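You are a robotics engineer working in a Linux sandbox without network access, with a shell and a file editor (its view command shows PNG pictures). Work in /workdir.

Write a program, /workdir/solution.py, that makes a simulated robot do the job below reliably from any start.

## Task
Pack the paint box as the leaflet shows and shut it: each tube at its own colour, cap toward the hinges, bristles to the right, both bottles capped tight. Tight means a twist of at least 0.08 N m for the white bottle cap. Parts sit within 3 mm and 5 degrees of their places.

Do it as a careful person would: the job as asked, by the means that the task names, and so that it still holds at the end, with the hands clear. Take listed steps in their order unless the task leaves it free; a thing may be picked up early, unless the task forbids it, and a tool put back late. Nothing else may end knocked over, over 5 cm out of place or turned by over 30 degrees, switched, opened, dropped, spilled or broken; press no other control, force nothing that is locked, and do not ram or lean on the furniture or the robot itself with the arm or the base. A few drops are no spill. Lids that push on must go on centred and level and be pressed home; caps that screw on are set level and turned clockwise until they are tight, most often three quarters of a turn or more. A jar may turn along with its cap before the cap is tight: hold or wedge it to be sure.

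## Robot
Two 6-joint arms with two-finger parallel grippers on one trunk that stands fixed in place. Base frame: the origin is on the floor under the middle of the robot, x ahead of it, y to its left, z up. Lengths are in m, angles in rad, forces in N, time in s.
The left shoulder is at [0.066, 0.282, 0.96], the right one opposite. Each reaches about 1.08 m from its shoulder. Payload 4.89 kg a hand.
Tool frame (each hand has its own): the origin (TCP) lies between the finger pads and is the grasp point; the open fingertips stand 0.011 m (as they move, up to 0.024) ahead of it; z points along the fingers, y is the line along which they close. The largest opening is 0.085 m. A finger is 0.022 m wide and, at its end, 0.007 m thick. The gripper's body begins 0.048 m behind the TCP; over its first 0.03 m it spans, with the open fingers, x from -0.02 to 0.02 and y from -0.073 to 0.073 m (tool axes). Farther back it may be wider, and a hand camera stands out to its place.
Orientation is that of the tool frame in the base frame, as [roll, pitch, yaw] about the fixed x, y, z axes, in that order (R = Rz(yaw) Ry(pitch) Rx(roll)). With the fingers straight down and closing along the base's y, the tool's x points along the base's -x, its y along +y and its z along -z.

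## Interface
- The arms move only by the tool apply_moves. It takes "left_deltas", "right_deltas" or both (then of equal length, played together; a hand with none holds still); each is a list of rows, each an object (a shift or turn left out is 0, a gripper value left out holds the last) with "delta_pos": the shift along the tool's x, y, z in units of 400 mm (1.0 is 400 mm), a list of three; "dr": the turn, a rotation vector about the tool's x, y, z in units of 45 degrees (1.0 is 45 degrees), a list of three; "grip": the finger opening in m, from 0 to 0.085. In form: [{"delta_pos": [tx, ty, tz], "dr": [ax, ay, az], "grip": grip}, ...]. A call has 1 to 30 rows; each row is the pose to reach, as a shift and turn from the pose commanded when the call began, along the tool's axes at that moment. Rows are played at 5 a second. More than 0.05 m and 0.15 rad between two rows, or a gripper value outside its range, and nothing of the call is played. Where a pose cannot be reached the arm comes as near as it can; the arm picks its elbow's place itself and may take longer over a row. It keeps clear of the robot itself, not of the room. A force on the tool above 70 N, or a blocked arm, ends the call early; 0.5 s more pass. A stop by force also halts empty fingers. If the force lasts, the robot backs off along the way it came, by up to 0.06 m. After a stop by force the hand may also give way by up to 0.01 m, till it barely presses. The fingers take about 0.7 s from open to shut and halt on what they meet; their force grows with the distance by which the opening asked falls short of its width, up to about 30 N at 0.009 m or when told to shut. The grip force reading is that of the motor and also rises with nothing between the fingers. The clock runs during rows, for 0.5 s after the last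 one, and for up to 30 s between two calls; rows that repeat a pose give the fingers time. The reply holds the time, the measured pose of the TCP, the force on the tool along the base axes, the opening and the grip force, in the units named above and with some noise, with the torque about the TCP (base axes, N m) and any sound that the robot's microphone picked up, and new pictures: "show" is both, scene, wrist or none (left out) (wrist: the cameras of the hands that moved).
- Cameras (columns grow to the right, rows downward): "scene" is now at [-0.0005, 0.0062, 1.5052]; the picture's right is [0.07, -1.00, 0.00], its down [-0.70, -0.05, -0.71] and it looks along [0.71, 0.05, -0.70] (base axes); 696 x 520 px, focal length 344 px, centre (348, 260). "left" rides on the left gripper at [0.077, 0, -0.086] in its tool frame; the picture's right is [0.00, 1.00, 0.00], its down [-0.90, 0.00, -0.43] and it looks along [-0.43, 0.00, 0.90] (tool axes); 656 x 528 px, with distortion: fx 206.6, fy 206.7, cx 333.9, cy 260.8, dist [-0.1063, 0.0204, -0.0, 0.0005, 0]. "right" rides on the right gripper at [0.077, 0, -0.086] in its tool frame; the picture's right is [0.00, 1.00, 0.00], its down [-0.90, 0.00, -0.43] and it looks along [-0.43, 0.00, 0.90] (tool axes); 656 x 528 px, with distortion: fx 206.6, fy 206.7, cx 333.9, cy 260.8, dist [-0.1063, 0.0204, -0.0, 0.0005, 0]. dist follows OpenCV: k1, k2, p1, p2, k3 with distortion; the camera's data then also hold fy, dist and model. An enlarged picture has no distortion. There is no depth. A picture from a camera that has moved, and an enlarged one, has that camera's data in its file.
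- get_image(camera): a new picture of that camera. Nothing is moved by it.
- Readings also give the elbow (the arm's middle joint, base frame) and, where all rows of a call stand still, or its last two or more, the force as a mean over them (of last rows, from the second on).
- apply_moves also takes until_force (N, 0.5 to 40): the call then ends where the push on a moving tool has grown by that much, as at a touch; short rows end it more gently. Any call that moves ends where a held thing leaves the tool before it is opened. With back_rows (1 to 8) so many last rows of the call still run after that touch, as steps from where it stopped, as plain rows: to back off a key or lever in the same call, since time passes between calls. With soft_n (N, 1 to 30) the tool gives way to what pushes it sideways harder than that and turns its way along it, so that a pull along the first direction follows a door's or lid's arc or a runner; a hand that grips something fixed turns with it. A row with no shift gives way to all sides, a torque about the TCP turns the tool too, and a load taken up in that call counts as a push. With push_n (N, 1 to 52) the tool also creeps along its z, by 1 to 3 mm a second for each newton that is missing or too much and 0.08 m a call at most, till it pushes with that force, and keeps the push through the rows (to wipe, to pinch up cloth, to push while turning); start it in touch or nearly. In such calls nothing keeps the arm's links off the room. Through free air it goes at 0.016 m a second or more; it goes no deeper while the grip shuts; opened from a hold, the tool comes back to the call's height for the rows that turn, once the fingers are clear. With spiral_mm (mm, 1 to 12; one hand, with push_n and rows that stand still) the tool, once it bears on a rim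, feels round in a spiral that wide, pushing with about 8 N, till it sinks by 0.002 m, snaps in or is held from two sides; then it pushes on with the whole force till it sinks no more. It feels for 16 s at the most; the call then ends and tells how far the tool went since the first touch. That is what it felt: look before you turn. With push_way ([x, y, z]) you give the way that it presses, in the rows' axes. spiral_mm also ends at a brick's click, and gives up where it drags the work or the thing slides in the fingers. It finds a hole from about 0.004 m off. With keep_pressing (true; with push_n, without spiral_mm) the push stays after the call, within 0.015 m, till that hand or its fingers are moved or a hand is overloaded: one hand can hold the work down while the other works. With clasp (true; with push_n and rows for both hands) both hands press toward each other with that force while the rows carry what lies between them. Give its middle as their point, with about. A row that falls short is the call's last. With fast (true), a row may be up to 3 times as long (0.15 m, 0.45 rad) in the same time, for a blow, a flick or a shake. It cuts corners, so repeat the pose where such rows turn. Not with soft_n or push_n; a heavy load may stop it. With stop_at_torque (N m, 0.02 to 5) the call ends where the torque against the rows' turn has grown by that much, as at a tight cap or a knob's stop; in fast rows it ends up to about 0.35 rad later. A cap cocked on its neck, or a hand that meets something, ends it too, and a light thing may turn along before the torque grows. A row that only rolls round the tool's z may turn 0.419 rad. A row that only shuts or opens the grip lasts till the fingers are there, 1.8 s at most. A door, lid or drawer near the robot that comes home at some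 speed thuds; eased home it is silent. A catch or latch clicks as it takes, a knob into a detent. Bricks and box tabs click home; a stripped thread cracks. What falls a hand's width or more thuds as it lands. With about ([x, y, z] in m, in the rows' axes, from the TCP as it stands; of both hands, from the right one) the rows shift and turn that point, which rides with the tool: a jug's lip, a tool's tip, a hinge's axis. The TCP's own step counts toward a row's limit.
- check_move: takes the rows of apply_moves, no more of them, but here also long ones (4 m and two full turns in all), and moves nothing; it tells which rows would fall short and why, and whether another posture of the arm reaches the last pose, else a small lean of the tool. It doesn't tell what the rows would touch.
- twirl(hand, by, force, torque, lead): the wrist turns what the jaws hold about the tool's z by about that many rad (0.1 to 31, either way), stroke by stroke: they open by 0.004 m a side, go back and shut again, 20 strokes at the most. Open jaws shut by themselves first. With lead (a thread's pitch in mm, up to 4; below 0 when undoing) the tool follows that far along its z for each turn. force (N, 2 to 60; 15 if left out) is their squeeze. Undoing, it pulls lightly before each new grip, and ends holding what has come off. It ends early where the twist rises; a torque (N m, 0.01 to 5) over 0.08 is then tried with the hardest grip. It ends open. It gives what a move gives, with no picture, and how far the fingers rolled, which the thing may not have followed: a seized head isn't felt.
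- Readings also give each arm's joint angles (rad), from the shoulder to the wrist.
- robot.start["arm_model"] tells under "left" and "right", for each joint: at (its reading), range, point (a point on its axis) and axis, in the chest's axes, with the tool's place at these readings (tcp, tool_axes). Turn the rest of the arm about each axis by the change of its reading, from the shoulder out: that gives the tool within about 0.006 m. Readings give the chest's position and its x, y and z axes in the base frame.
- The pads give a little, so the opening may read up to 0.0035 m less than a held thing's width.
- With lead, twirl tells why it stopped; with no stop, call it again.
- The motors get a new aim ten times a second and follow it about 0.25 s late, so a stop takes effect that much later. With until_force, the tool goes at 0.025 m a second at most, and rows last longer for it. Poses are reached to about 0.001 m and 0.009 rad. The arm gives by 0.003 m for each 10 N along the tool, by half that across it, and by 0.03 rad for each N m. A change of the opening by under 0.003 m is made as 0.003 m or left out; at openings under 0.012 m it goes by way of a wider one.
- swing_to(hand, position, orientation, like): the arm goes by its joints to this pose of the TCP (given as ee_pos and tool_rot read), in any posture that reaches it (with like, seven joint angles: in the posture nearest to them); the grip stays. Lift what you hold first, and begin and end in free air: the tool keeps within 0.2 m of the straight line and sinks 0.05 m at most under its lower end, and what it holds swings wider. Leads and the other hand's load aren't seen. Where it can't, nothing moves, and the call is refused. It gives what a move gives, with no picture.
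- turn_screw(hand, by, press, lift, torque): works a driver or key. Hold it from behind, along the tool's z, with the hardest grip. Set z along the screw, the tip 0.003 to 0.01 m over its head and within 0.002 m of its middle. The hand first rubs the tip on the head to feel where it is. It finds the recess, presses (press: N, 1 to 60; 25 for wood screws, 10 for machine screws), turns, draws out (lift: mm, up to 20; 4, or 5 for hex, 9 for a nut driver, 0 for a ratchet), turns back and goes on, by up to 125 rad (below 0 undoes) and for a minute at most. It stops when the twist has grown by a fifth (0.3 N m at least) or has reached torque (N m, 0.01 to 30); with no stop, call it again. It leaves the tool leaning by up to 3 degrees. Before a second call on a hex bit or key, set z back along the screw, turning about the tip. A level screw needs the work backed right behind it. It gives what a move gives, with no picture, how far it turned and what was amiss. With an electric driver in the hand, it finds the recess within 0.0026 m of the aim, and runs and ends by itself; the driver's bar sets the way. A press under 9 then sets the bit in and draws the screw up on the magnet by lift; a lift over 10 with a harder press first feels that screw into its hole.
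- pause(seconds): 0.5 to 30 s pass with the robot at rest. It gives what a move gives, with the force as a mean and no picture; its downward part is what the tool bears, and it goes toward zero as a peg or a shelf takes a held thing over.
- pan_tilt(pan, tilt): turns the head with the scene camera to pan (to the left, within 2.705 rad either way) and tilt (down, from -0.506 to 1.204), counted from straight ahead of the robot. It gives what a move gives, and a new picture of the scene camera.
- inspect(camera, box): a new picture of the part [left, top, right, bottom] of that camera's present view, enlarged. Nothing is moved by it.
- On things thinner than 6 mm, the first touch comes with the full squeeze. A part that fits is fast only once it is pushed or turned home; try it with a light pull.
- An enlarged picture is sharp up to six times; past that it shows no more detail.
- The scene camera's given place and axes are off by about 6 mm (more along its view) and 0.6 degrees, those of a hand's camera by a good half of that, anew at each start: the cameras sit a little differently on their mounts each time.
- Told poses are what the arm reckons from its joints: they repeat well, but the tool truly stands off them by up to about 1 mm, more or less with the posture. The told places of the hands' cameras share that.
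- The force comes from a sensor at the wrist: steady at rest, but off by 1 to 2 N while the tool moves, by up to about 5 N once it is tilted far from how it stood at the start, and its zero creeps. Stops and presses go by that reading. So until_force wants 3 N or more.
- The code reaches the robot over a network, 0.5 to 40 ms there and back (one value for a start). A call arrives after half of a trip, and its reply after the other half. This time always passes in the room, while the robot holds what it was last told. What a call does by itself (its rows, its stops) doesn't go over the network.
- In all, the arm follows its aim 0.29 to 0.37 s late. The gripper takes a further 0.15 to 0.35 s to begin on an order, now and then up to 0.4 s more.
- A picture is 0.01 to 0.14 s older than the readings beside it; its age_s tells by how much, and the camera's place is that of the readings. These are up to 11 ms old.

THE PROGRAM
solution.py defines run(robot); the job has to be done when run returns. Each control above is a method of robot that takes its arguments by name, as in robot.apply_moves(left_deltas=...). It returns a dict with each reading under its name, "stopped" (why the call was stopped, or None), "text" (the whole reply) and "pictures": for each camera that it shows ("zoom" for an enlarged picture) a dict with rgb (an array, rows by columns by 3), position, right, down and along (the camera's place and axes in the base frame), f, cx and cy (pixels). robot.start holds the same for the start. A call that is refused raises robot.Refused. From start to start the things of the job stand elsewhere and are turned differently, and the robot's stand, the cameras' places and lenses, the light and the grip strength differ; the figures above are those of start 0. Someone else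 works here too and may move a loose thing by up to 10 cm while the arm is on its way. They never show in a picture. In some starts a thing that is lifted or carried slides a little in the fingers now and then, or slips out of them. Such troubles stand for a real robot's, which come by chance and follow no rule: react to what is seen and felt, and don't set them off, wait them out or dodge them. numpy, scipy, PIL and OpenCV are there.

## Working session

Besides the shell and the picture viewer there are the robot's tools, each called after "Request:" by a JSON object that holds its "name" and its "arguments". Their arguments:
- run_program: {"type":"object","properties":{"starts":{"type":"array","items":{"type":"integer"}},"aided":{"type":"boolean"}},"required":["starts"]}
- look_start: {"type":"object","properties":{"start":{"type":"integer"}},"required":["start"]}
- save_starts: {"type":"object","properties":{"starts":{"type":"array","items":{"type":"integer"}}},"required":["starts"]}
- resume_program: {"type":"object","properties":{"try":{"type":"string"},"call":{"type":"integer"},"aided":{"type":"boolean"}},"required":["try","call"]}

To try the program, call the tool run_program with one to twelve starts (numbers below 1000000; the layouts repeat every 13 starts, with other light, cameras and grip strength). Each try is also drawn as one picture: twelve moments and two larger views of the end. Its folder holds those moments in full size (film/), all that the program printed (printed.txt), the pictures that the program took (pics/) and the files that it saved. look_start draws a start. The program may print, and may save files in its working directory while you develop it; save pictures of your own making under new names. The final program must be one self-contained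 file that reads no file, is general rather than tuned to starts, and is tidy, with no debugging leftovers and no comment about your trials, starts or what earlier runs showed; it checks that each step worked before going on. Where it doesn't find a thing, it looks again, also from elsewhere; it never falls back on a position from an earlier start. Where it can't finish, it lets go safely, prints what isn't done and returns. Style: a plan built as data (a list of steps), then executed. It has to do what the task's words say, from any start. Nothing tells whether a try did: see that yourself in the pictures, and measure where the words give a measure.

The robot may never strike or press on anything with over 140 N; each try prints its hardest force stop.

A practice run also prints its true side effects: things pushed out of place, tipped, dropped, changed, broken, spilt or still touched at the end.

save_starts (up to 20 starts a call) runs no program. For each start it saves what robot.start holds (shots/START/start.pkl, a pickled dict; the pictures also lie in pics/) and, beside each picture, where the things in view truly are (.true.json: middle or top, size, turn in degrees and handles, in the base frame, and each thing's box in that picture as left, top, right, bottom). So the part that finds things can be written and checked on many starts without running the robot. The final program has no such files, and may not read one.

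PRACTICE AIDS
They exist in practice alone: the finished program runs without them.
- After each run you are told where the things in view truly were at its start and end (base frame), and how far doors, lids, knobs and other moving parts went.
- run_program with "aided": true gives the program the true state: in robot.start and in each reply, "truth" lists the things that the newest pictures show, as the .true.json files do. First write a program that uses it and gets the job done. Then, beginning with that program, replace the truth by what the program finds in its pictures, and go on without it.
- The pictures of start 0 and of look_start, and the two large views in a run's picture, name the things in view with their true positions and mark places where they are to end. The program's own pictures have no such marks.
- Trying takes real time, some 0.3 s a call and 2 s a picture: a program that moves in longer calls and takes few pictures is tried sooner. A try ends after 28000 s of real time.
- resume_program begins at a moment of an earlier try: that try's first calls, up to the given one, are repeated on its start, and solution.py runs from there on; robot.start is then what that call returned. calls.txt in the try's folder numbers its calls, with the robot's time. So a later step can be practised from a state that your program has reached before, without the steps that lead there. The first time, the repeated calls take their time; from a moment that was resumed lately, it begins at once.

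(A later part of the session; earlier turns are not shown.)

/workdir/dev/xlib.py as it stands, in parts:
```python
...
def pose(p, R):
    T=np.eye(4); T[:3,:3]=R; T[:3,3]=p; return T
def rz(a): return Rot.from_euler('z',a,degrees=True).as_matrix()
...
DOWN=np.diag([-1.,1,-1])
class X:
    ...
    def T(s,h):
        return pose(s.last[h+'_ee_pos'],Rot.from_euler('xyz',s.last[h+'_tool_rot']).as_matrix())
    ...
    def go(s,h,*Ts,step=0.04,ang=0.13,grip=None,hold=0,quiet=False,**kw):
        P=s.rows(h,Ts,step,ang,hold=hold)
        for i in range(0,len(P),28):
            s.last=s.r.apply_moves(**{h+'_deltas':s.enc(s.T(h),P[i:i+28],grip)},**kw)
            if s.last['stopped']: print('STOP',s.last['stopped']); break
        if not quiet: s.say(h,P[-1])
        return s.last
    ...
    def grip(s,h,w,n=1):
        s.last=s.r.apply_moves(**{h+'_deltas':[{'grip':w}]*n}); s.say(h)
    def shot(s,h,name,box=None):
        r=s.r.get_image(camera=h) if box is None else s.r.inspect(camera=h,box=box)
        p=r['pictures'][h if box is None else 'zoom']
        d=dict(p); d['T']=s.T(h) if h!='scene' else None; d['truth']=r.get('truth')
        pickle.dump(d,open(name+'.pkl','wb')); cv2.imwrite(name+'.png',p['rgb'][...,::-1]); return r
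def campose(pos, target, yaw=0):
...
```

Request:
{"name": "run_program", "arguments": {"starts": [2]}}

```text
start 2: the program ran to its end; ended at 46 s after 56 calls; force stops 0; side effects: none; picture: runs/005_start2/film.png
truly, at the start (base frame, m): walnut paint box middle [0.825, 0.01, 0.771], turned -90.0 degrees; small white paint tube middle [0.886, 0.347, 0.758], turned -85.0 degrees; small yellow paint tube middle [0.746, 0.286, 0.758], turned -85.0 degrees; small ochre paint tube middle [0.886, 0.225, 0.758], turned -90.0 degrees; small orange paint tube middle [0.746, 0.408, 0.758], turned -95.0 degrees; small crimson paint tube middle [0.886, 0.286, 0.758], turned -95.0 degrees; small violet paint tube middle [0.746, 0.225, 0.758], turned -95.0 degrees; small blue paint tube middle [0.746, 0.347, 0.758], turned -90.0 degrees; small umber paint tube middle [0.886, 0.408, 0.758], turned -90.0 degrees; tube keeper bar middle [0.677, 0.01, 0.759], turned -90.0 degrees; box divider middle [0.905, -0.385, 0.767], turned -90.0 degrees; box dipper middle [0.817, -0.415, 0.767], turned 92.0 degrees; square medium bottle middle [0.914, -0.187, 0.777], turned -156.0 degrees; square medium bottle middle [1.005, -0.312, 0.765], turned 5.0 degrees; short black brush middle [0.695, -0.295, 0.768], turned -90.0 degrees; short black brush middle [0.735, -0.295, 0.768], turned -90.0 degrees
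truly, at the end (base frame, m): walnut paint box middle [0.825, 0.01, 0.771], turned -90.0 degrees; small white paint tube middle [0.886, 0.347, 0.758], turned -85.0 degrees; small yellow paint tube middle [0.746, 0.286, 0.758], turned -85.0 degrees; small ochre paint tube middle [0.886, 0.225, 0.758], turned -90.0 degrees; small orange paint tube middle [0.746, 0.408, 0.758], turned -95.0 degrees; small crimson paint tube middle [0.886, 0.286, 0.758], turned -95.0 degrees; small violet paint tube middle [0.746, 0.225, 0.758], turned -95.0 degrees; small blue paint tube middle [0.746, 0.347, 0.758], turned -90.0 degrees; small umber paint tube middle [0.886, 0.408, 0.758], turned -90.0 degrees; tube keeper bar middle [0.677, 0.01, 0.759], turned -90.0 degrees; box divider middle [0.905, -0.385, 0.767], turned -90.0 degrees; box dipper middle [0.817, -0.415, 0.767], turned 92.0 degrees; square medium bottle middle [0.914, -0.187, 0.777], turned -156.0 degrees; square medium bottle middle [1.005, -0.312, 0.765], turned 5.0 degrees; short black brush middle [0.695, -0.295, 0.768], turned -90.0 degrees; short black brush middle [0.735, -0.295, 0.768], turned -90.0 degrees
r 1.7 [0.62, -0.3496, 1.0505] err [0.  0.4 0.5] 0.24 F [0.0, 0.7, 0.3] w 0.0852 0.1 
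l 3.9 [0.8944, 0.35, 1.0213] err [-1.  0.  0.] 0.35 F [-1.1, -2.6, 1.1] w 0.0852 0.1 
l 5.2 [0.9615, 0.3504, 1.0328] err [0.7 0.4 0.3] 0.30 F [-0.3, -3.4, 0.7] w 0.0852 0.0 
l 8.0 [0.6999, 0.1996, 0.9994] err [-0.1 -0.4 -0.6] 0.35 F [0.1, 0.0, 0.3] w 0.0852 0.0 
l 10.2 [0.7992, 0.1004, 0.8455] err [0.6 0.4 0.1] 0.36 F [-0.2, 0.3, 0.2] w 0.0852 0.0 
l 12.4 [0.7982, -0.0604, 0.8454] err [-0.4 -0.4 -0. ] 0.23 F [0.0, 0.3, 0.1] w 0.0852 0.1 
l 13.8 [0.8174, -0.0242, 0.8797] err [-20.1 -34.2 -35.1] 9.62 F [0.6, 0.6, 0.2] w 0.0852 0.1 
l 17.6 [0.8001, 0.0857, 0.8536] err [ 0.1 -0.5  0.3] 0.48 F [0.1, -0.5, 0.3] w 0.0852 0.0 
l 23.5 [0.7905, -0.0318, 0.8612] err [-0.5  0.3 -0.1] 0.22 F [0.1, -0.1, 0.5] w 0.0852 0.0 
l 26.1 [0.7332, 0.1105, 0.8741] err [ 0.3 -0.2  0.2] 0.35 F [0.4, -1.6, 0.5] w 0.0852 0.0 
l 28.7 [0.5999, 0.3498, 1.0501] err [-0.1 -0.2  0.1] 0.25 F [0.1, 0.0, 0.2] w 0.0852 0.0 
r 30.9 [0.7304, -0.2998, 0.8473] err [-0.2  0.2 -0.1] 0.29 F [-0.2, 0.2, 0.5] w 0.0852 0.1 
r 32.9 [0.8787, -0.2997, 0.8459] err [0.1 0.3 0.5] 0.25 F [-0.2, 0.0, 0.0] w 0.0852 0.3 
r 36.4 [0.8682, -0.3497, 0.8452] err [ 0.4  0.6 -0.5] 0.28 F [-0.1, 0.8, 0.4] w 0.0852 0.1 
r 42.2 [0.7299, -0.3077, 0.8328] err [-0.2 -0.7  0.4] 0.26 F [0.9, -0.2, 0.1] w 0.0852 0.1 
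r 45.8 [0.8902, -0.1915, 0.8258] err [0.2 0.8 0.1] 0.18 F [0.1, -0.3, 0.6] w 0.0852 0.0
```

```bash
cd /workdir; ls runs/
```

```text
002_start1
003_start1
004_start2
005_start2
```

```bash
cd /workdir/runs/005_start2; python3 - <<'E'
import cv2,numpy as np
q=[cv2.imread(f'leafq{i}.png')[::-1,::-1] for i in (3,2,1,0)]
cv2.imwrite('../../tmp/a.png',np.vstack([np.hstack(q[:2]),np.hstack(q[2:])]))
E
```

```text
(no output)
```

View /workdir/tmp/a.png

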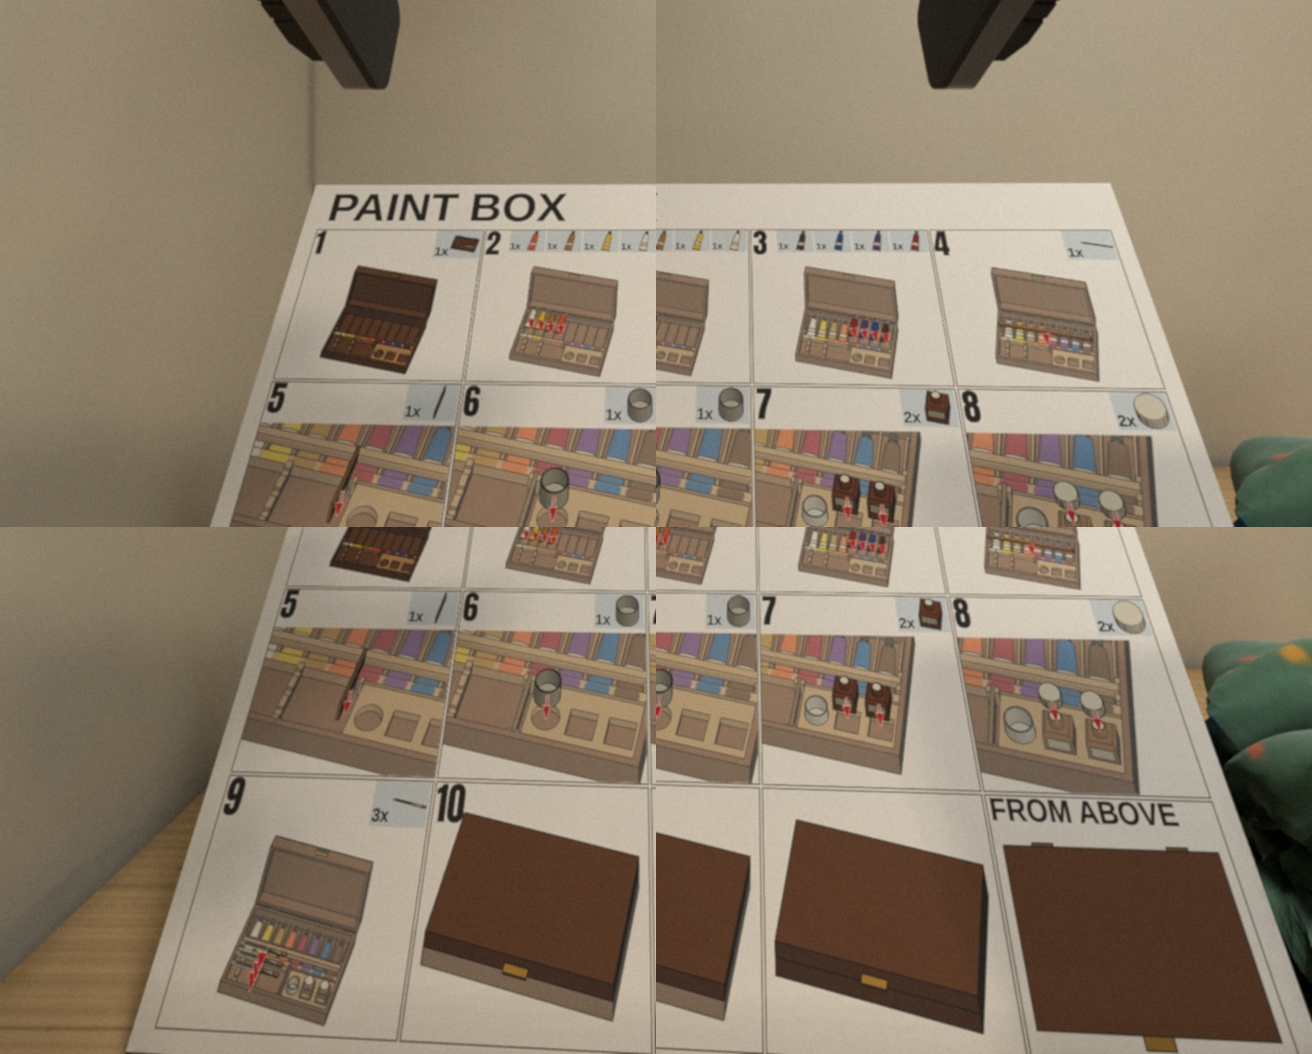

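```bash
cd /workdir; cat > dev/mont.py <<'E'
import sys,cv2,numpy as np
# mont.py out cols scale [rot] files...
out,cols,sc=sys.argv[1],int(sys.argv[2]),float(sys.argv[3]); fs=sys.argv[4:]
rot=fs[0]=='rot'
if rot: fs=fs[1:]
ims=[]
for f in fs:
    im=cv2.imread(f)
    if rot: im=im[::-1,::-1].copy()
    im=cv2.resize(im,None,fx=sc,fy=sc,interpolation=cv2.INTER_AREA if sc<1 else cv2.INTER_CUBIC)
    cv2.putText(im,'/'.join(f.split('/')[-2:])[-28:],(3,14),0,0.45,(0,255,255),1); ims.append(im)
H=max(i.shape[0] for i in ims); W=max(i.shape[1] for i in ims)
ims=[cv2.copyMakeBorder(i,0,H-i.shape[0],0,W-i.shape[1],0) for i in ims]
while len(ims)%cols: ims.append(ims[0]*0)
cv2.imwrite(out,np.vstack([np.hstack(ims[i:i+cols]) for i in range(0,len(ims),cols)]))
E
R=runs/005_start2; python3 dev/mont.py tmp/a.png 2 1 rot $R/b0y.png $R/b1y.png $R/b3y.png $R/b4y.png $R/b5y.png $R/b2y.png;  python3 dev/mont.py tmp/b.png 2 1 rot $R/r0y.png $R/r1y.png $R/r2z.png $R/r3y.png $R/r4z.png $R/r2y.png
```

```text
(no output)
```

View /workdir/tmp/a.png

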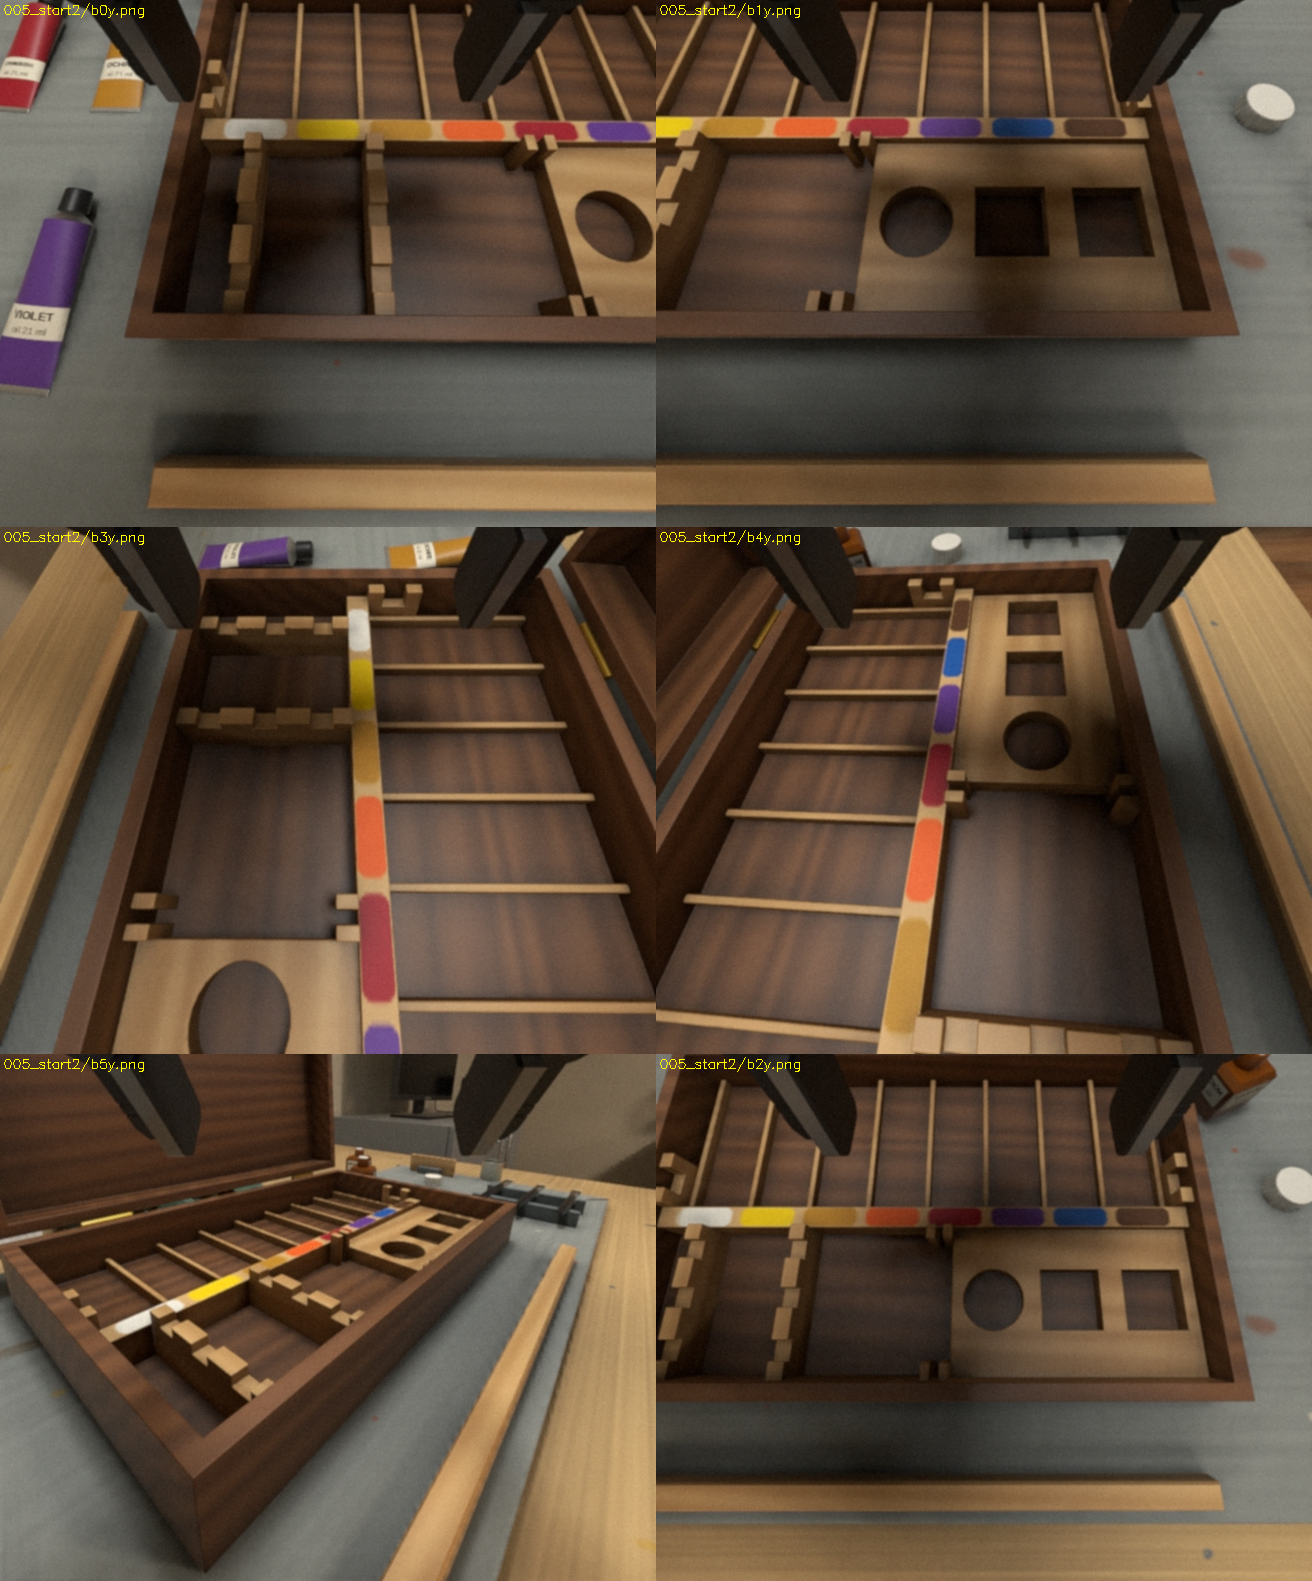

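View /workdir/tmp/b.png

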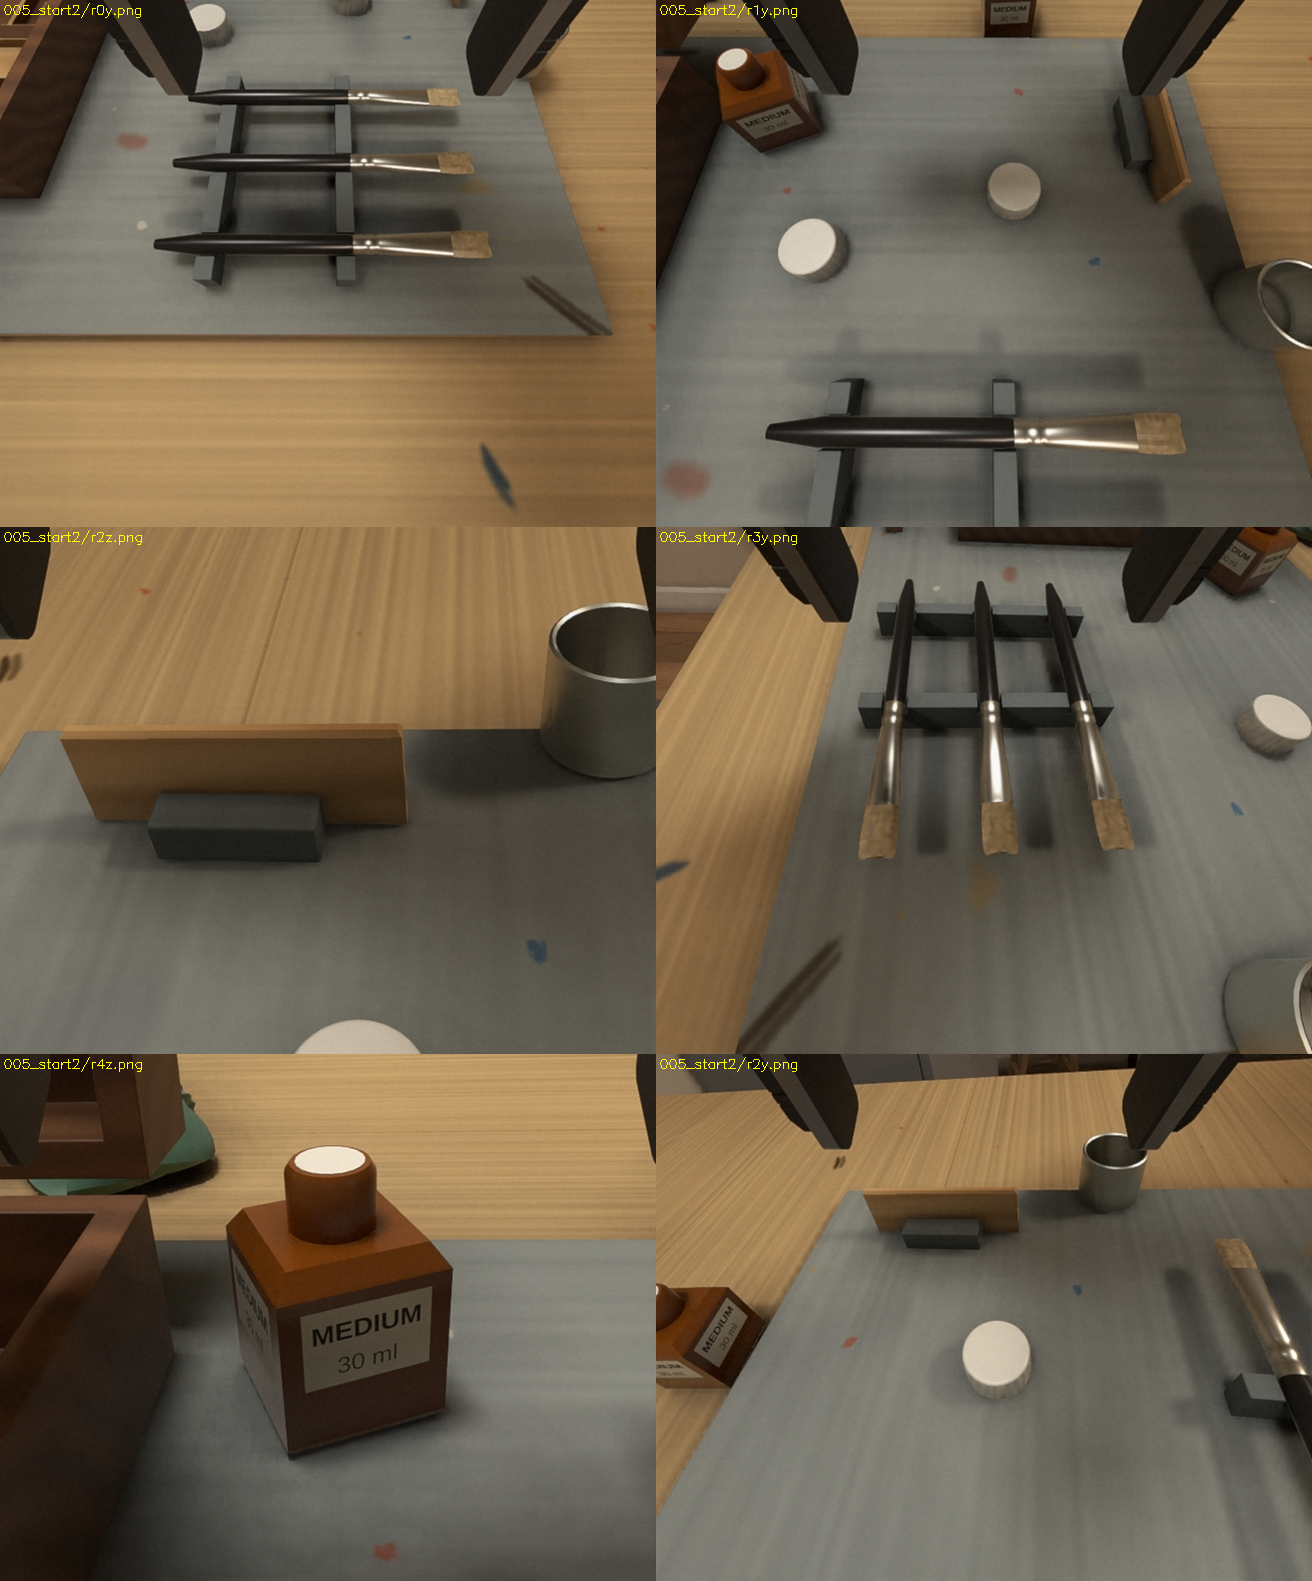

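```bash
cd /workdir
cat > dev/ba.py <<'E'
import pickle,cv2,numpy as np,glob
from scipy.spatial.transform import Rotation as Rot
from scipy.optimize import least_squares
def load(f):
    d=pickle.load(open(f,'rb')); C=np.eye(4); C[:3,:3]=np.stack([d['right'],d['down'],d['along']],1); u,_,v=np.linalg.svd(C[:3,:3]); C[:3,:3]=u@v; C[:3,3]=d['position']; d['C']=C; return d
def corr(x):
    D=np.eye(4); D[:3,:3]=Rot.from_rotvec(x[3:6]).as_matrix(); D[:3,3]=x[:3]; return D
def norm(d,uv):
    K=np.array([[d['f'],0,d['cx']],[0,d.get('fy',d['f']),d['cy']],[0,0,1]])
    if 'dist' in d and d['dist'] is not None: return cv2.undistortPointsIter(uv.reshape(-1,1,2).astype(np.float64),K,np.array(d['dist']),None,None,(3,30,1e-9)).reshape(-1,2)
    return (uv-K[:2,2])/[K[0,0],K[1,1]]
def matches(V):
    sift=cv2.SIFT_create(4000,contrastThreshold=0.01); F=[]
    for d in V:
        k,de=sift.detectAndCompute(cv2.cvtColor(d['rgb'],cv2.COLOR_RGB2GRAY),None); F.append((norm(d,np.array([p.pt for p in k])-0.25),de))
    M=[]
    for i in range(len(V)):
        for j in range(i):
            if np.linalg.norm(V[i]['C'][:3,3]-V[j]['C'][:3,3])<0.02: continue
            for a,b in cv2.BFMatcher().knnMatch(F[i][1],F[j][1],k=2):
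                if a.distance<0.8*b.distance: M.append((i,j,*F[i][0][a.queryIdx],*F[j][0][a.trainIdx]))
    return np.array(M)
def res(x,V,M,pts=False):
    C=np.array([d['C']@corr(x) for d in V]); i=M[:,0].astype(int); j=M[:,1].astype(int); s=x[6] if len(x)>6 else 0
    a=np.einsum('nij,nj->ni',C[i,:3,:3],np.c_[M[:,2:4]*(1+s),np.ones(len(M))]); b=np.einsum('nij,nj->ni',C[j,:3,:3],np.c_[M[:,4:6]*(1+s),np.ones(len(M))])
    n=np.cross(a,b); nn=np.linalg.norm(n,axis=1); t=C[j,:3,3]-C[i,:3,3]
    if pts: 
        la=np.einsum('ni,ni->n',np.cross(t,b),n)/nn**2; return C[i,:3,3]+a*la[:,None],la
    return (t*n).sum(1)/nn*1000
if __name__=='__main__':
  for pre in 'br':
    V=[load(f) for f in sorted(glob.glob(f'runs/005_start2/{pre}[0-9]*.pkl'))]
    M=matches(V); x=np.zeros(7); P,la=res(x,V,M,True); r=res(x,V,M)
    M=M[(abs(r)<8)&(P[:,2]>0.72)&(P[:,2]<0.82)&(la>0.05)&(la<0.35)]
    for sc in (2,0.5,0.15): 
        o=least_squares(res,x,args=(V,M),loss='cauchy',f_scale=sc); x=o.x
    r=res(x,V,M); P,_=res(x,V,M,True)
    print(pre,len(M),np.round(x[:3]*1000,2),np.round(np.degrees(x[3:6]),3),x[6],np.percentile(abs(r),[25,50,75]))
    print(np.histogram(P[abs(r)<0.3,2],bins=np.arange(0.7355,0.80,0.001))[0])
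    print({k:v for k,v in V[1].items() if k not in('rgb','C','T')}); print(np.linalg.inv(V[1]['T'])@V[1]['C'])
E
python3 dev/ba.py
```

```text
b 1110 [ 0.63 -0.3   1.94] [-0.141 -0.104 -0.147] -0.0011121563279575537 [0.28918248 0.81835701 2.043292  ]
[ 0  0  1  1  0  0  1  1  1  1  0  1  1  0  3  3  5  5  2  5  2  7  8  6
 10 13  7  8  4  6  5  8  8  1  5  4  3  5  4  9 18 12 14 15 12 10 10  2
  6  3  4  3  1  2  3  3  0  3  2  2  3  0  0  1]
{'position': array([0.7202, 0.0992, 0.9305]), 'right': array([-5.6e-03,  1.0e+00, -9.0e-04]), 'down': array([0.8932, 0.0055, 0.4498]), 'along': array([ 0.4498,  0.0017, -0.8932]), 'f': 361.3, 'cx': 328.5, 'cy': 363.3, 'age_s': 0.044, 'truth': None}
[[ 6.50287473e-05 -9.02392316e-01 -4.30915425e-01  7.72031868e-02]
 [ 9.99999776e-01 -2.28376927e-04  6.29158997e-04 -8.96150790e-04]
 [-6.66159385e-04 -4.30915370e-01  9.02392099e-01 -8.66389339e-02]
 [ 0.00000000e+00  0.00000000e+00  0.00000000e+00  1.00000000e+00]]
r 567 [ 2.08 -0.62  7.58] [0.075 0.075 0.013] 0.002309029314952393 [0.2157245  0.56518056 2.01832505]
[ 0  1  1  6  5  1  0  1  0  2  4  0  0  0  1  2 15 16  3  4  1  0  3  5
  1  0  1  2  1  6  4  7  8 18 15  5  1  3  0  2  0  0  3  5  0  0  8  0
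  0  1  2  0  1  1  1  0  1  0  0  0  0  0  0  1]
{'position': array([ 0.6507, -0.3011,  0.93  ]), 'right': array([7.0e-04, 1.0e+00, 6.5e-03]), 'down': array([ 0.882 , -0.0037,  0.4712]), 'along': array([ 0.4712,  0.0054, -0.882 ]), 'f': 361.3, 'cx': 328.5, 'cy': 363.3, 'age_s': 0.038, 'truth': None}
[[ 5.89722144e-04 -9.02327870e-01 -4.31049960e-01  7.58969039e-02]
 [ 9.99997937e-01 -3.05697450e-04  2.00802769e-03 -1.03102563e-03]
 [-1.94367023e-03 -4.31050255e-01  9.02325828e-01 -8.62071167e-02]
 [ 0.00000000e+00  0.00000000e+00  0.00000000e+00  1.00000000e+00]]
```

```bash
cd /workdir; cat > dev/tri.py <<'E'
import sys; sys.path.insert(0,'dev')
from ba import *
V={k:load(f'runs/005_start2/{k}.pkl') for k in ['b0y','b1y','b3y','b4y','b5y','b2y','r0y','r1y','r2z','r3y','r4z','r2y']}
off=dict(b0y=(0,0),b1y=(656,0),b3y=(0,527),b4y=(656,527),b5y=(0,1054),b2y=(656,1054),r0y=(0,0),r1y=(656,0),r2z=(0,527),r3y=(656,527),r4z=(0,1054),r2y=(656,1054))
def ray(k,u,v):
    d=V[k]; h,w=d['rgb'].shape[:2]; uv=np.array([[w-1-(u-off[k][0]),h-1-(v-off[k][1])]],float); n=norm(d,uv)[0]
    return d['C'][:3,3],d['C'][:3,:3]@np.r_[n,1]
def B(p): return np.round(np.array([-(p[1]-0.01),p[0]-0.825,p[2]-0.752])*1000,1)
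def tri(name,**o):
    A=np.zeros((3,3)); b=np.zeros(3)
    for k,(u,v) in o.items():
        p,d=ray(k,u,v); d/=np.linalg.norm(d); M=np.eye(3)-np.outer(d,d); A+=M; b+=M@p
    print(name,B(np.linalg.solve(A,b)))
def at(name,k,u,v,z):
    p,d=ray(k,u,v); print(name,B(p+d*(0.752+z/1000-p[2])/d[2]))
tri('FL outer',b0y=(125,336),b5y=(192,1478))
tri('FL inner',b0y=(154,312),b5y=(170,1437))
tri('FR outer',b1y=(1239,334),b4y=(1107,561),b2y=(1254,1399))
tri('block FL',b1y=(853,311),b2y=(950,1377))
tri('block BL',b1y=(876,143),b3y=(360,940),b0y=(537,149))
tri('hole1 BL',b1y=(976,186),b4y=(1005,696),b2y=(1041,1270))
tri('hole1 FR',b1y=(1049,256),b4y=(1061,651),b2y=(1103,1329))
tri('hole2 BL',b1y=(1072,188),b4y=(1007,635),b2y=(1121,1270))
tri('hole2 FR',b1y=(1154,257),b4y=(1056,600),b2y=(1189,1330))
tri('round',b1y=(916,221),b4y=(1037,740),b2y=(993,1300))
tri('orange',b0y=(474,130),b1y=(805,127),b3y=(371,836),b4y=(924,860))
tri('white',b0y=(255,128),b3y=(359,630))
tri('umber',b1y=(1095,128),b4y=(960,615))
tri('mid wall end',b1y=(1147,138),b4y=(973,589))
tri('mid wall end2',b1y=(1143,119),b4y=(956,589))
tri('rib4 back',b3y=(629,888),b2y=(881,1082),b4y=(726,813))
tri('rib7 back',b2y=(1038,1082),b4y=(806,649))
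tri('rib8 back',b2y=(1091,1082),b4y=(824,611))
tri('barpost L1',b0y=(208,101),b3y=(376,589))
tri('barpost L2',b0y=(215,66),b3y=(413,589))
tri('barpost R1',b2y=(1186,1194),b4y=(947,581))
tri('barpost R2',b2y=(1181,1159),b4y=(914,581))
tri('divpost a',b0y=(531,143),b3y=(347,901),b1y=(845,140))
tri('divpost b',b0y=(550,143),b3y=(347,932),b1y=(864,140))
tri('divpost c',b0y=(576,303),b3y=(144,901),b1y=(812,300))
tri('divpost d',b0y=(597,303),b3y=(136,932),b1y=(837,300))
tri('rack1 t1',b0y=(254,140),b3y=(342,620))
tri('rack1 t2',b0y=(248,183),b3y=(299,620))
tri('rack1 t3',b0y=(240,244),b3y=(250,621))
tri('rack1 t4',b0y=(233,302),b3y=(209,621))
tri('rack2 t1',b0y=(374,141),b3y=(343,716))
tri('rack2 t2',b0y=(377,184),b3y=(294,716))
tri('rack2 t3',b0y=(381,245),b3y=(235,716))
tri('rack2 t4',b0y=(385,302),b3y=(187,716))
tri('cap',r1y=(1014,185),r2y=(997,1352))
tri('cap2',r1y=(808,248),r3y=(1282,720),r0y=(205,16))
tri('neck',r1y=(732,59),r4z=(330,1160))
tri('brush3 tail',r0y=(190,97),r1y=(766,432),r3y=(1049,584))
tri('brush3 tip',r0y=(459,97),r1y=(1184,433),r3y=(1117,849))
tri('brush2 tail',r0y=(174,163),r3y=(980,583))
tri('brush2 tip',r0y=(472,163),r3y=(1000,853))
tri('brush1 tail',r0y=(155,245),r3y=(909,580))
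tri('brush1 tip',r0y=(491,245),r3y=(877,857))
E
python3 dev/tri.py
```

```text
FL outer [-159.8 -102.2   38.3]
FL inner [-155.1  -91.4   37.8]
FR outer [ 163.1 -102.6   35.1]
block FL [ 18.  -94.   20.5]
block BL [ 17.8 -14.   17.8]
hole1 BL [ 67.9 -37.8  17.1]
hole1 FR [100.5 -70.7  17.1]
hole2 BL [114.1 -38.4  17.6]
hole2 FR [147.4 -71.   16.8]
round [ 40.3 -54.8  17. ]
orange [-17.2  -8.1  24.6]
white [-125.7   -7.4   23.5]
umber [128.2  -7.6  22.6]
mid wall end [152.6 -14.4  24.1]
mid wall end2 [153.2  -2.7  23.8]
rib4 back [-9.4 53.5 65.9]
rib7 back [65.  56.7 58.9]
rib8 back [94.4 58.3 57.1]
barpost L1 [-148.4    2.7   32.7]
barpost L2 [-147.6   23.9   33.7]
barpost R1 [149.6   1.8  33.3]
barpost R2 [150.6  24.   33.3]
divpost a [  6.6 -18.9  30.7]
divpost b [ 15.6 -19.   30.8]
divpost c [  6.3 -90.1  31.4]
divpost d [ 15.4 -90.2  30.5]
rack1 t1 [-124.3  -18.1   31.9]
rack1 t2 [-124.3  -41.    32.7]
rack1 t3 [-125.   -67.9   31.5]
rack1 t4 [-125.   -90.2   31.7]
rack2 t1 [-67.2 -18.1  30. ]
rack2 t2 [-67.  -40.7  30.6]
rack2 t3 [-67.  -68.   30.8]
rack2 t4 [-66.8 -90.1  31.2]
cap [324.4  45.   11.1]
cap2 [271.   18.8  31.3]
neck [200.   88.6  54.7]
brush3 tail [236.2 -49.6  23.6]
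brush3 tip [381.6 -50.5  23.1]
brush2 tail [233.1 -87.8  19.3]
brush2 tip [381.8 -88.6  19.3]
brush1 tail [ 232.8 -129.2   19.8]
brush1 tip [ 381.8 -129.5   19.4]
```

```bash
cd /workdir; cat > dev/e1.py <<'E'
def run(robot):
    x=X(robot)
    def pr(tag,h='left'):
        l=x.last; print(tag,l['time'],l[h+'_ee_pos'],l[h+'_tool_rot'],l[h+'_force'],l[h+'_wrist_torque'],l[h+'_gripper_width'])
    x.go('left',pose([0.70,0.2,1.0],DOWN)); pr('go')
    for i in range(3):
        x.last=robot.pause(seconds=0.5); pr('pause')
    for i in range(2):
        x.last=robot.apply_moves(left_deltas=[{'delta_pos':[0,0,0]}]); pr('null')
    x.last=robot.apply_moves(left_deltas=[{'delta_pos':[0.1,0,0]},{'delta_pos':[0.2,0,0]},{'delta_pos':[0.3,0,0]}]); pr('x+120')
    x.last=robot.pause(seconds=0.5); pr('pause')
    x.last=robot.apply_moves(left_deltas=[{'delta_pos':[-0.1,0,0]},{'delta_pos':[-0.2,0,0]},{'delta_pos':[-0.3,0,0]}]); pr('x-120')
    x.last=robot.pause(seconds=0.5); pr('pause')
    for i in range(3):
        x.last=robot.apply_moves(left_deltas=[{'delta_pos':[0,0.0005/0.4,0]}]); pr('y+0.5')
    x.last=robot.apply_moves(left_deltas=[{'dr':[0,0,0.5*k]} for k in (1,2,3,4)]); pr('roll')
    x.last=robot.pause(seconds=0.5); pr('pause')
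    x.last=robot.apply_moves(left_deltas=[{'dr':[0,0,-0.5*k]} for k in (1,2,3,4)]); pr('roll')
    x.last=robot.pause(seconds=0.5); pr('pause')
    # touch the mat for several openings
    for w in (0.085,0.04,0.02,0.0):
        x.go('left',pose([0.665,0.30,0.80],DOWN),grip=w,hold=3,quiet=True)
        x.go('left',pose([0.665,0.30,0.755],DOWN),step=0.005,until_force=3,quiet=True); pr('touch %g'%w)
        x.last=robot.pause(seconds=0.5); pr('pause')
    print(x.last['text'][:0], [k for k in x.last])
    x.go('left',pose([0.665,0.30,0.85],DOWN))
    # gripper profile from the other camera
    x.go('left',pose([0.62,0.03,0.95],rz(90)@DOWN),grip=0.085)
    x.go('right',pose([0.55,-0.3,1.0],DOWN))
    x.go('right',campose(np.array([0.62,-0.27,1.04]),[0.62,0.03,1.0],90),hold=3)
    for w in (0.085,0.04,0.02):
        x.grip('left',w,3); x.shot('right','g%d'%(w*1000),[334-100,261-80,334+100,261+80]); pickle.dump(x.T('left'),open('gT%d.pkl'%(w*1000),'wb'))
    x.go('left',pose([0.62,0.03,0.95],DOWN),hold=3)
    x.shot('right','gs',[334-100,261-80,334+100,261+80]); pickle.dump(x.T('left'),open('gTs.pkl','wb'))
E
cat dev/xlib.py dev/e1.py > solution.py
```

```text
(no output)
```

Request:
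{"name": "run_program", "arguments": {"starts": [2]}}

```text
start 2: the program ran to its end; ended at 56 s after 41 calls; force stops 0; side effects: none; picture: runs/006_start2/film.png
truly, at the start (base frame, m): walnut paint box middle [0.825, 0.01, 0.771], turned -90.0 degrees; small white paint tube middle [0.886, 0.347, 0.758], turned -85.0 degrees; small yellow paint tube middle [0.746, 0.286, 0.758], turned -85.0 degrees; small ochre paint tube middle [0.886, 0.225, 0.758], turned -90.0 degrees; small orange paint tube middle [0.746, 0.408, 0.758], turned -95.0 degrees; small crimson paint tube middle [0.886, 0.286, 0.758], turned -95.0 degrees; small violet paint tube middle [0.746, 0.225, 0.758], turned -95.0 degrees; small blue paint tube middle [0.746, 0.347, 0.758], turned -90.0 degrees; small umber paint tube middle [0.886, 0.408, 0.758], turned -90.0 degrees; tube keeper bar middle [0.677, 0.01, 0.759], turned -90.0 degrees; box divider middle [0.905, -0.385, 0.767], turned -90.0 degrees; box dipper middle [0.817, -0.415, 0.767], turned 92.0 degrees; square medium bottle middle [0.914, -0.187, 0.777], turned -156.0 degrees; square medium bottle middle [1.005, -0.312, 0.765], turned 5.0 degrees; short black brush middle [0.695, -0.295, 0.768], turned -90.0 degrees; short black brush middle [0.735, -0.295, 0.768], turned -90.0 degrees
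truly, at the end (base frame, m): walnut paint box middle [0.825, 0.01, 0.771], turned -90.0 degrees; small white paint tube middle [0.886, 0.347, 0.758], turned -85.0 degrees; small yellow paint tube middle [0.746, 0.286, 0.758], turned -85.0 degrees; small ochre paint tube middle [0.886, 0.225, 0.758], turned -90.0 degrees; small orange paint tube middle [0.746, 0.408, 0.758], turned -95.0 degrees; small crimson paint tube middle [0.886, 0.286, 0.758], turned -95.0 degrees; small violet paint tube middle [0.746, 0.225, 0.758], turned -95.0 degrees; small blue paint tube middle [0.746, 0.347, 0.758], turned -90.0 degrees; small umber paint tube middle [0.886, 0.408, 0.758], turned -90.0 degrees; tube keeper bar middle [0.677, 0.01, 0.759], turned -90.0 degrees; box divider middle [0.905, -0.385, 0.767], turned -90.0 degrees; box dipper middle [0.817, -0.415, 0.767], turned 92.0 degrees; square medium bottle middle [0.914, -0.187, 0.777], turned -156.0 degrees; square medium bottle middle [1.005, -0.312, 0.765], turned 5.0 degrees; short black brush middle [0.695, -0.295, 0.768], turned -90.0 degrees; short black brush middle [0.735, -0.295, 0.768], turned -90.0 degrees
ce on the tool changed by as much as was asked; the commanded pose now lies on the row's line, as far along as the tool got
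touch 0.085 23.0 [0.6647, 0.3, 0.7631] [3.141, 0.0, -3.14] [0.4, -0.4, 0.9] [0.03, 0.05, 0.01] 0.0852
pause 24.0 [0.6647, 0.3, 0.7631] [3.141, 0.002, -3.14] [0.2, 0.1, 0.5] [0.0, 0.04, 0.02] 0.0852
STOP stopped in row 7 (left hand): the force on the tool changed by as much as was asked; the commanded pose now lies on the row's line, as far along as the tool got
touch 0.04 27.4 [0.6648, 0.2997, 0.7749] [3.142, -0.002, -3.14] [0.0, -0.5, 0.6] [0.08, -0.03, 0.02] 0.04
pause 28.4 [0.6648, 0.2997, 0.7748] [3.142, -0.002, -3.14] [-0.4, -0.1, 0.3] [0.02, -0.02, 0.02] 0.04
STOP stopped in row 7 (left hand): the force on the tool changed by as much as was asked; the commanded pose now lies on the row's line, as far along as the tool got
touch 0.02 31.7 [0.6651, 0.2993, 0.7764] [3.141, -0.003, -3.14] [-0.4, 0.1, 1.1] [0.0, -0.01, 0.02] 0.02
pause 32.7 [0.665, 0.2993, 0.7764] [3.141, -0.003, -3.14] [0.1, 0.0, -0.1] [0.02, 0.01, 0.02] 0.02
STOP stopped in row 7 (left hand): the force on the tool changed by as much as was asked; the commanded pose now lies on the row's line, as far along as the tool got
touch 0 36.1 [0.6651, 0.3007, 0.7759] [3.142, 0.004, 3.135] [0.1, 0.0, 1.3] [-0.01, -0.03, 0.01] 0.0
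pause 37.1 [0.6651, 0.3007, 0.7759] [3.142, 0.005, 3.135] [-0.5, -0.1, 1.0] [0.02, -0.03, 0.02] 0.0
 ['stopped', 'text', 'time', 'left_ee_pos', 'left_tool_rot', 'left_force', 'left_mean force', 'left_wrist_torque', 'left_gripper_width', 'left_gripper_force', 'left_joint angles', 'left_elbow', 'right_ee_pos', 'right_tool_rot', 'right_force', 'right_mean force', 'right_wrist_torque', 'right_gripper_width', 'right_gripper_force', 'right_joint angles', 'right_elbow', 'chest position', 'chest axes', 'head pan, tilt', 'pictures']
l 38.1 [0.6654, 0.2996, 0.8502] err [ 0.4 -0.4  0.2] 0.25 F [-0.3, 0.0, -0.1] w 0.0 26.6 
l 41.4 [0.62, 0.0298, 0.9497] err [ 0.  -0.2 -0.3] 0.30 F [0.1, -0.4, 0.2] w 0.0852 0.2 
r 43.0 [0.5496, -0.2997, 0.9999] err [-0.4  0.3 -0.1] 0.17 F [0.2, 0.2, 0.7] w 0.0852 0.0 
r 47.0 [0.6205, -0.1559, 1.0577] err [0.5 0.  0.1] 0.11 F [1.8, -1.1, -1.7] w 0.0852 0.1 
l 48.2 [0.6201, 0.0304, 0.9499]  F [0.1, 0.0, 0.3] w 0.0852 0.0 
l 50.1 [0.62, 0.0304, 0.9499]  F [-0.1, 0.2, 0.4] w 0.0404 0.0 
l 51.8 [0.62, 0.0304, 0.9499]  F [0.2, 0.3, 0.3] w 0.0204 0.1 
l 55.6 [0.62, 0.0304, 0.9501] err [0.  0.4 0.1] 0.25 F [0.2, 0.0, 0.0] w 0.0204 0.0
```

```bash
cd /workdir; R=runs/006_start2; head -30 $R/printed.txt; python3 dev/mont.py tmp/a.png 2 1 rot $R/g85.png $R/g40.png $R/g20.png $R/gs.png
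```

```text
l 1.2 [0.6996, 0.1997, 0.9998] err [-0.4 -0.3 -0.2] 0.28 F [-0.6, 0.2, 0.2] w 0.0852 0.1 
go 1.2 [0.6996, 0.1997, 0.9998] [3.14, -0.003, 3.138] [-0.6, 0.2, 0.2] [-0.01, -0.07, 0.03] 0.0852
pause 2.3 [0.6999, 0.2003, 1.0004] [-3.141, 0.0, 3.138] [-0.1, 0.0, 0.2] [0.0, 0.0, 0.01] 0.0852
pause 3.3 [0.6999, 0.2003, 1.0004] [-3.141, 0.0, 3.138] [-0.1, 0.1, 0.2] [0.0, 0.0, 0.01] 0.0852
pause 4.3 [0.6999, 0.2003, 1.0005] [-3.141, 0.0, 3.138] [-0.2, 0.1, 0.1] [-0.01, -0.01, 0.01] 0.0852
null 5.1 [0.6999, 0.2003, 1.0004] [-3.141, 0.0, 3.138] [0.0, 0.0, 0.1] [0.0, 0.01, 0.02] 0.0852
null 6.0 [0.6999, 0.2003, 1.0004] [-3.141, 0.0, 3.138] [0.1, 0.1, 0.2] [-0.01, 0.02, 0.01] 0.0852
x+120 7.2 [0.5797, 0.2, 0.9998] [3.142, 0.003, 3.14] [0.7, 0.1, 0.1] [0.02, 0.11, 0.03] 0.0852
pause 8.2 [0.58, 0.2, 0.9999] [-3.141, 0.0, 3.138] [0.3, 0.1, -0.1] [0.02, 0.05, 0.02] 0.0852
x-120 9.4 [0.6997, 0.1999, 1.0005] [3.141, -0.004, 3.138] [0.2, 0.0, 0.2] [-0.02, 0.04, 0.01] 0.0852
pause 10.4 [0.7, 0.2002, 0.9997] [-3.141, 0.0, 3.138] [-0.3, -0.1, 0.2] [0.0, -0.04, 0.0] 0.0852
y+0.5 11.3 [0.7, 0.2002, 0.9997] [-3.141, 0.0, 3.138] [-0.3, -0.2, 0.3] [0.01, -0.04, 0.01] 0.0852
y+0.5 12.1 [0.6997, 0.2012, 0.9999] [-3.141, 0.0, 3.138] [-0.2, -0.1, 0.2] [0.03, -0.03, -0.01] 0.0852
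y+0.5 12.9 [0.6997, 0.2011, 0.9999] [-3.141, 0.0, 3.138] [-0.2, -0.1, 0.3] [0.02, -0.04, -0.01] 0.0852
roll 14.3 [0.6996, 0.2011, 0.9999] [-3.14, 0.002, 1.57] [0.1, 0.1, 0.3] [-0.02, 0.02, 0.02] 0.0852
pause 15.4 [0.6997, 0.2011, 1.0] [-3.14, 0.002, 1.572] [-0.3, -0.1, 0.3] [0.01, -0.03, 0.02] 0.0852
roll 16.9 [0.6997, 0.2017, 1.0] [3.141, 0.002, -3.141] [0.0, 0.1, 0.2] [0.0, 0.01, 0.02] 0.0852
pause 17.9 [0.6997, 0.2016, 1.0001] [3.141, 0.002, -3.14] [0.2, 0.0, 0.3] [0.02, 0.03, 0.01] 0.0852
STOP stopped in row 10 (left hand): the force on the tool changed by as much as was asked; the commanded pose now lies on the row's line, as far along as the tool got
touch 0.085 23.0 [0.6647, 0.3, 0.7631] [3.141, 0.0, -3.14] [0.4, -0.4, 0.9] [0.03, 0.05, 0.01] 0.0852
pause 24.0 [0.6647, 0.3, 0.7631] [3.141, 0.002, -3.14] [0.2, 0.1, 0.5] [0.0, 0.04, 0.02] 0.0852
STOP stopped in row 7 (left hand): the force on the tool changed by as much as was asked; the commanded pose now lies on the row's line, as far along as the tool got
touch 0.04 27.4 [0.6648, 0.2997, 0.7749] [3.142, -0.002, -3.14] [0.0, -0.5, 0.6] [0.08, -0.03, 0.02] 0.04
pause 28.4 [0.6648, 0.2997, 0.7748] [3.142, -0.002, -3.14] [-0.4, -0.1, 0.3] [0.02, -0.02, 0.02] 0.04
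STOP stopped in row 7 (left hand): the force on the tool changed by as much as was asked; the commanded pose now lies on the row's line, as far along as the tool got
touch 0.02 31.7 [0.6651, 0.2993, 0.7764] [3.141, -0.003, -3.14] [-0.4, 0.1, 1.1] [0.0, -0.01, 0.02] 0.02
pause 32.7 [0.665, 0.2993, 0.7764] [3.141, -0.003, -3.14] [0.1, 0.0, -0.1] [0.02, 0.01, 0.02] 0.02
STOP stopped in row 7 (left hand): the force on the tool changed by as much as was asked; the commanded pose now lies on the row's line, as far along as the tool got
touch 0 36.1 [0.6651, 0.3007, 0.7759] [3.142, 0.004, 3.135] [0.1, 0.0, 1.3] [-0.01, -0.03, 0.01] 0.0
pause 37.1 [0.6651, 0.3007, 0.7759] [3.142, 0.005, 3.135] [-0.5, -0.1, 1.0] [0.02, -0.03, 0.02] 0.0
```

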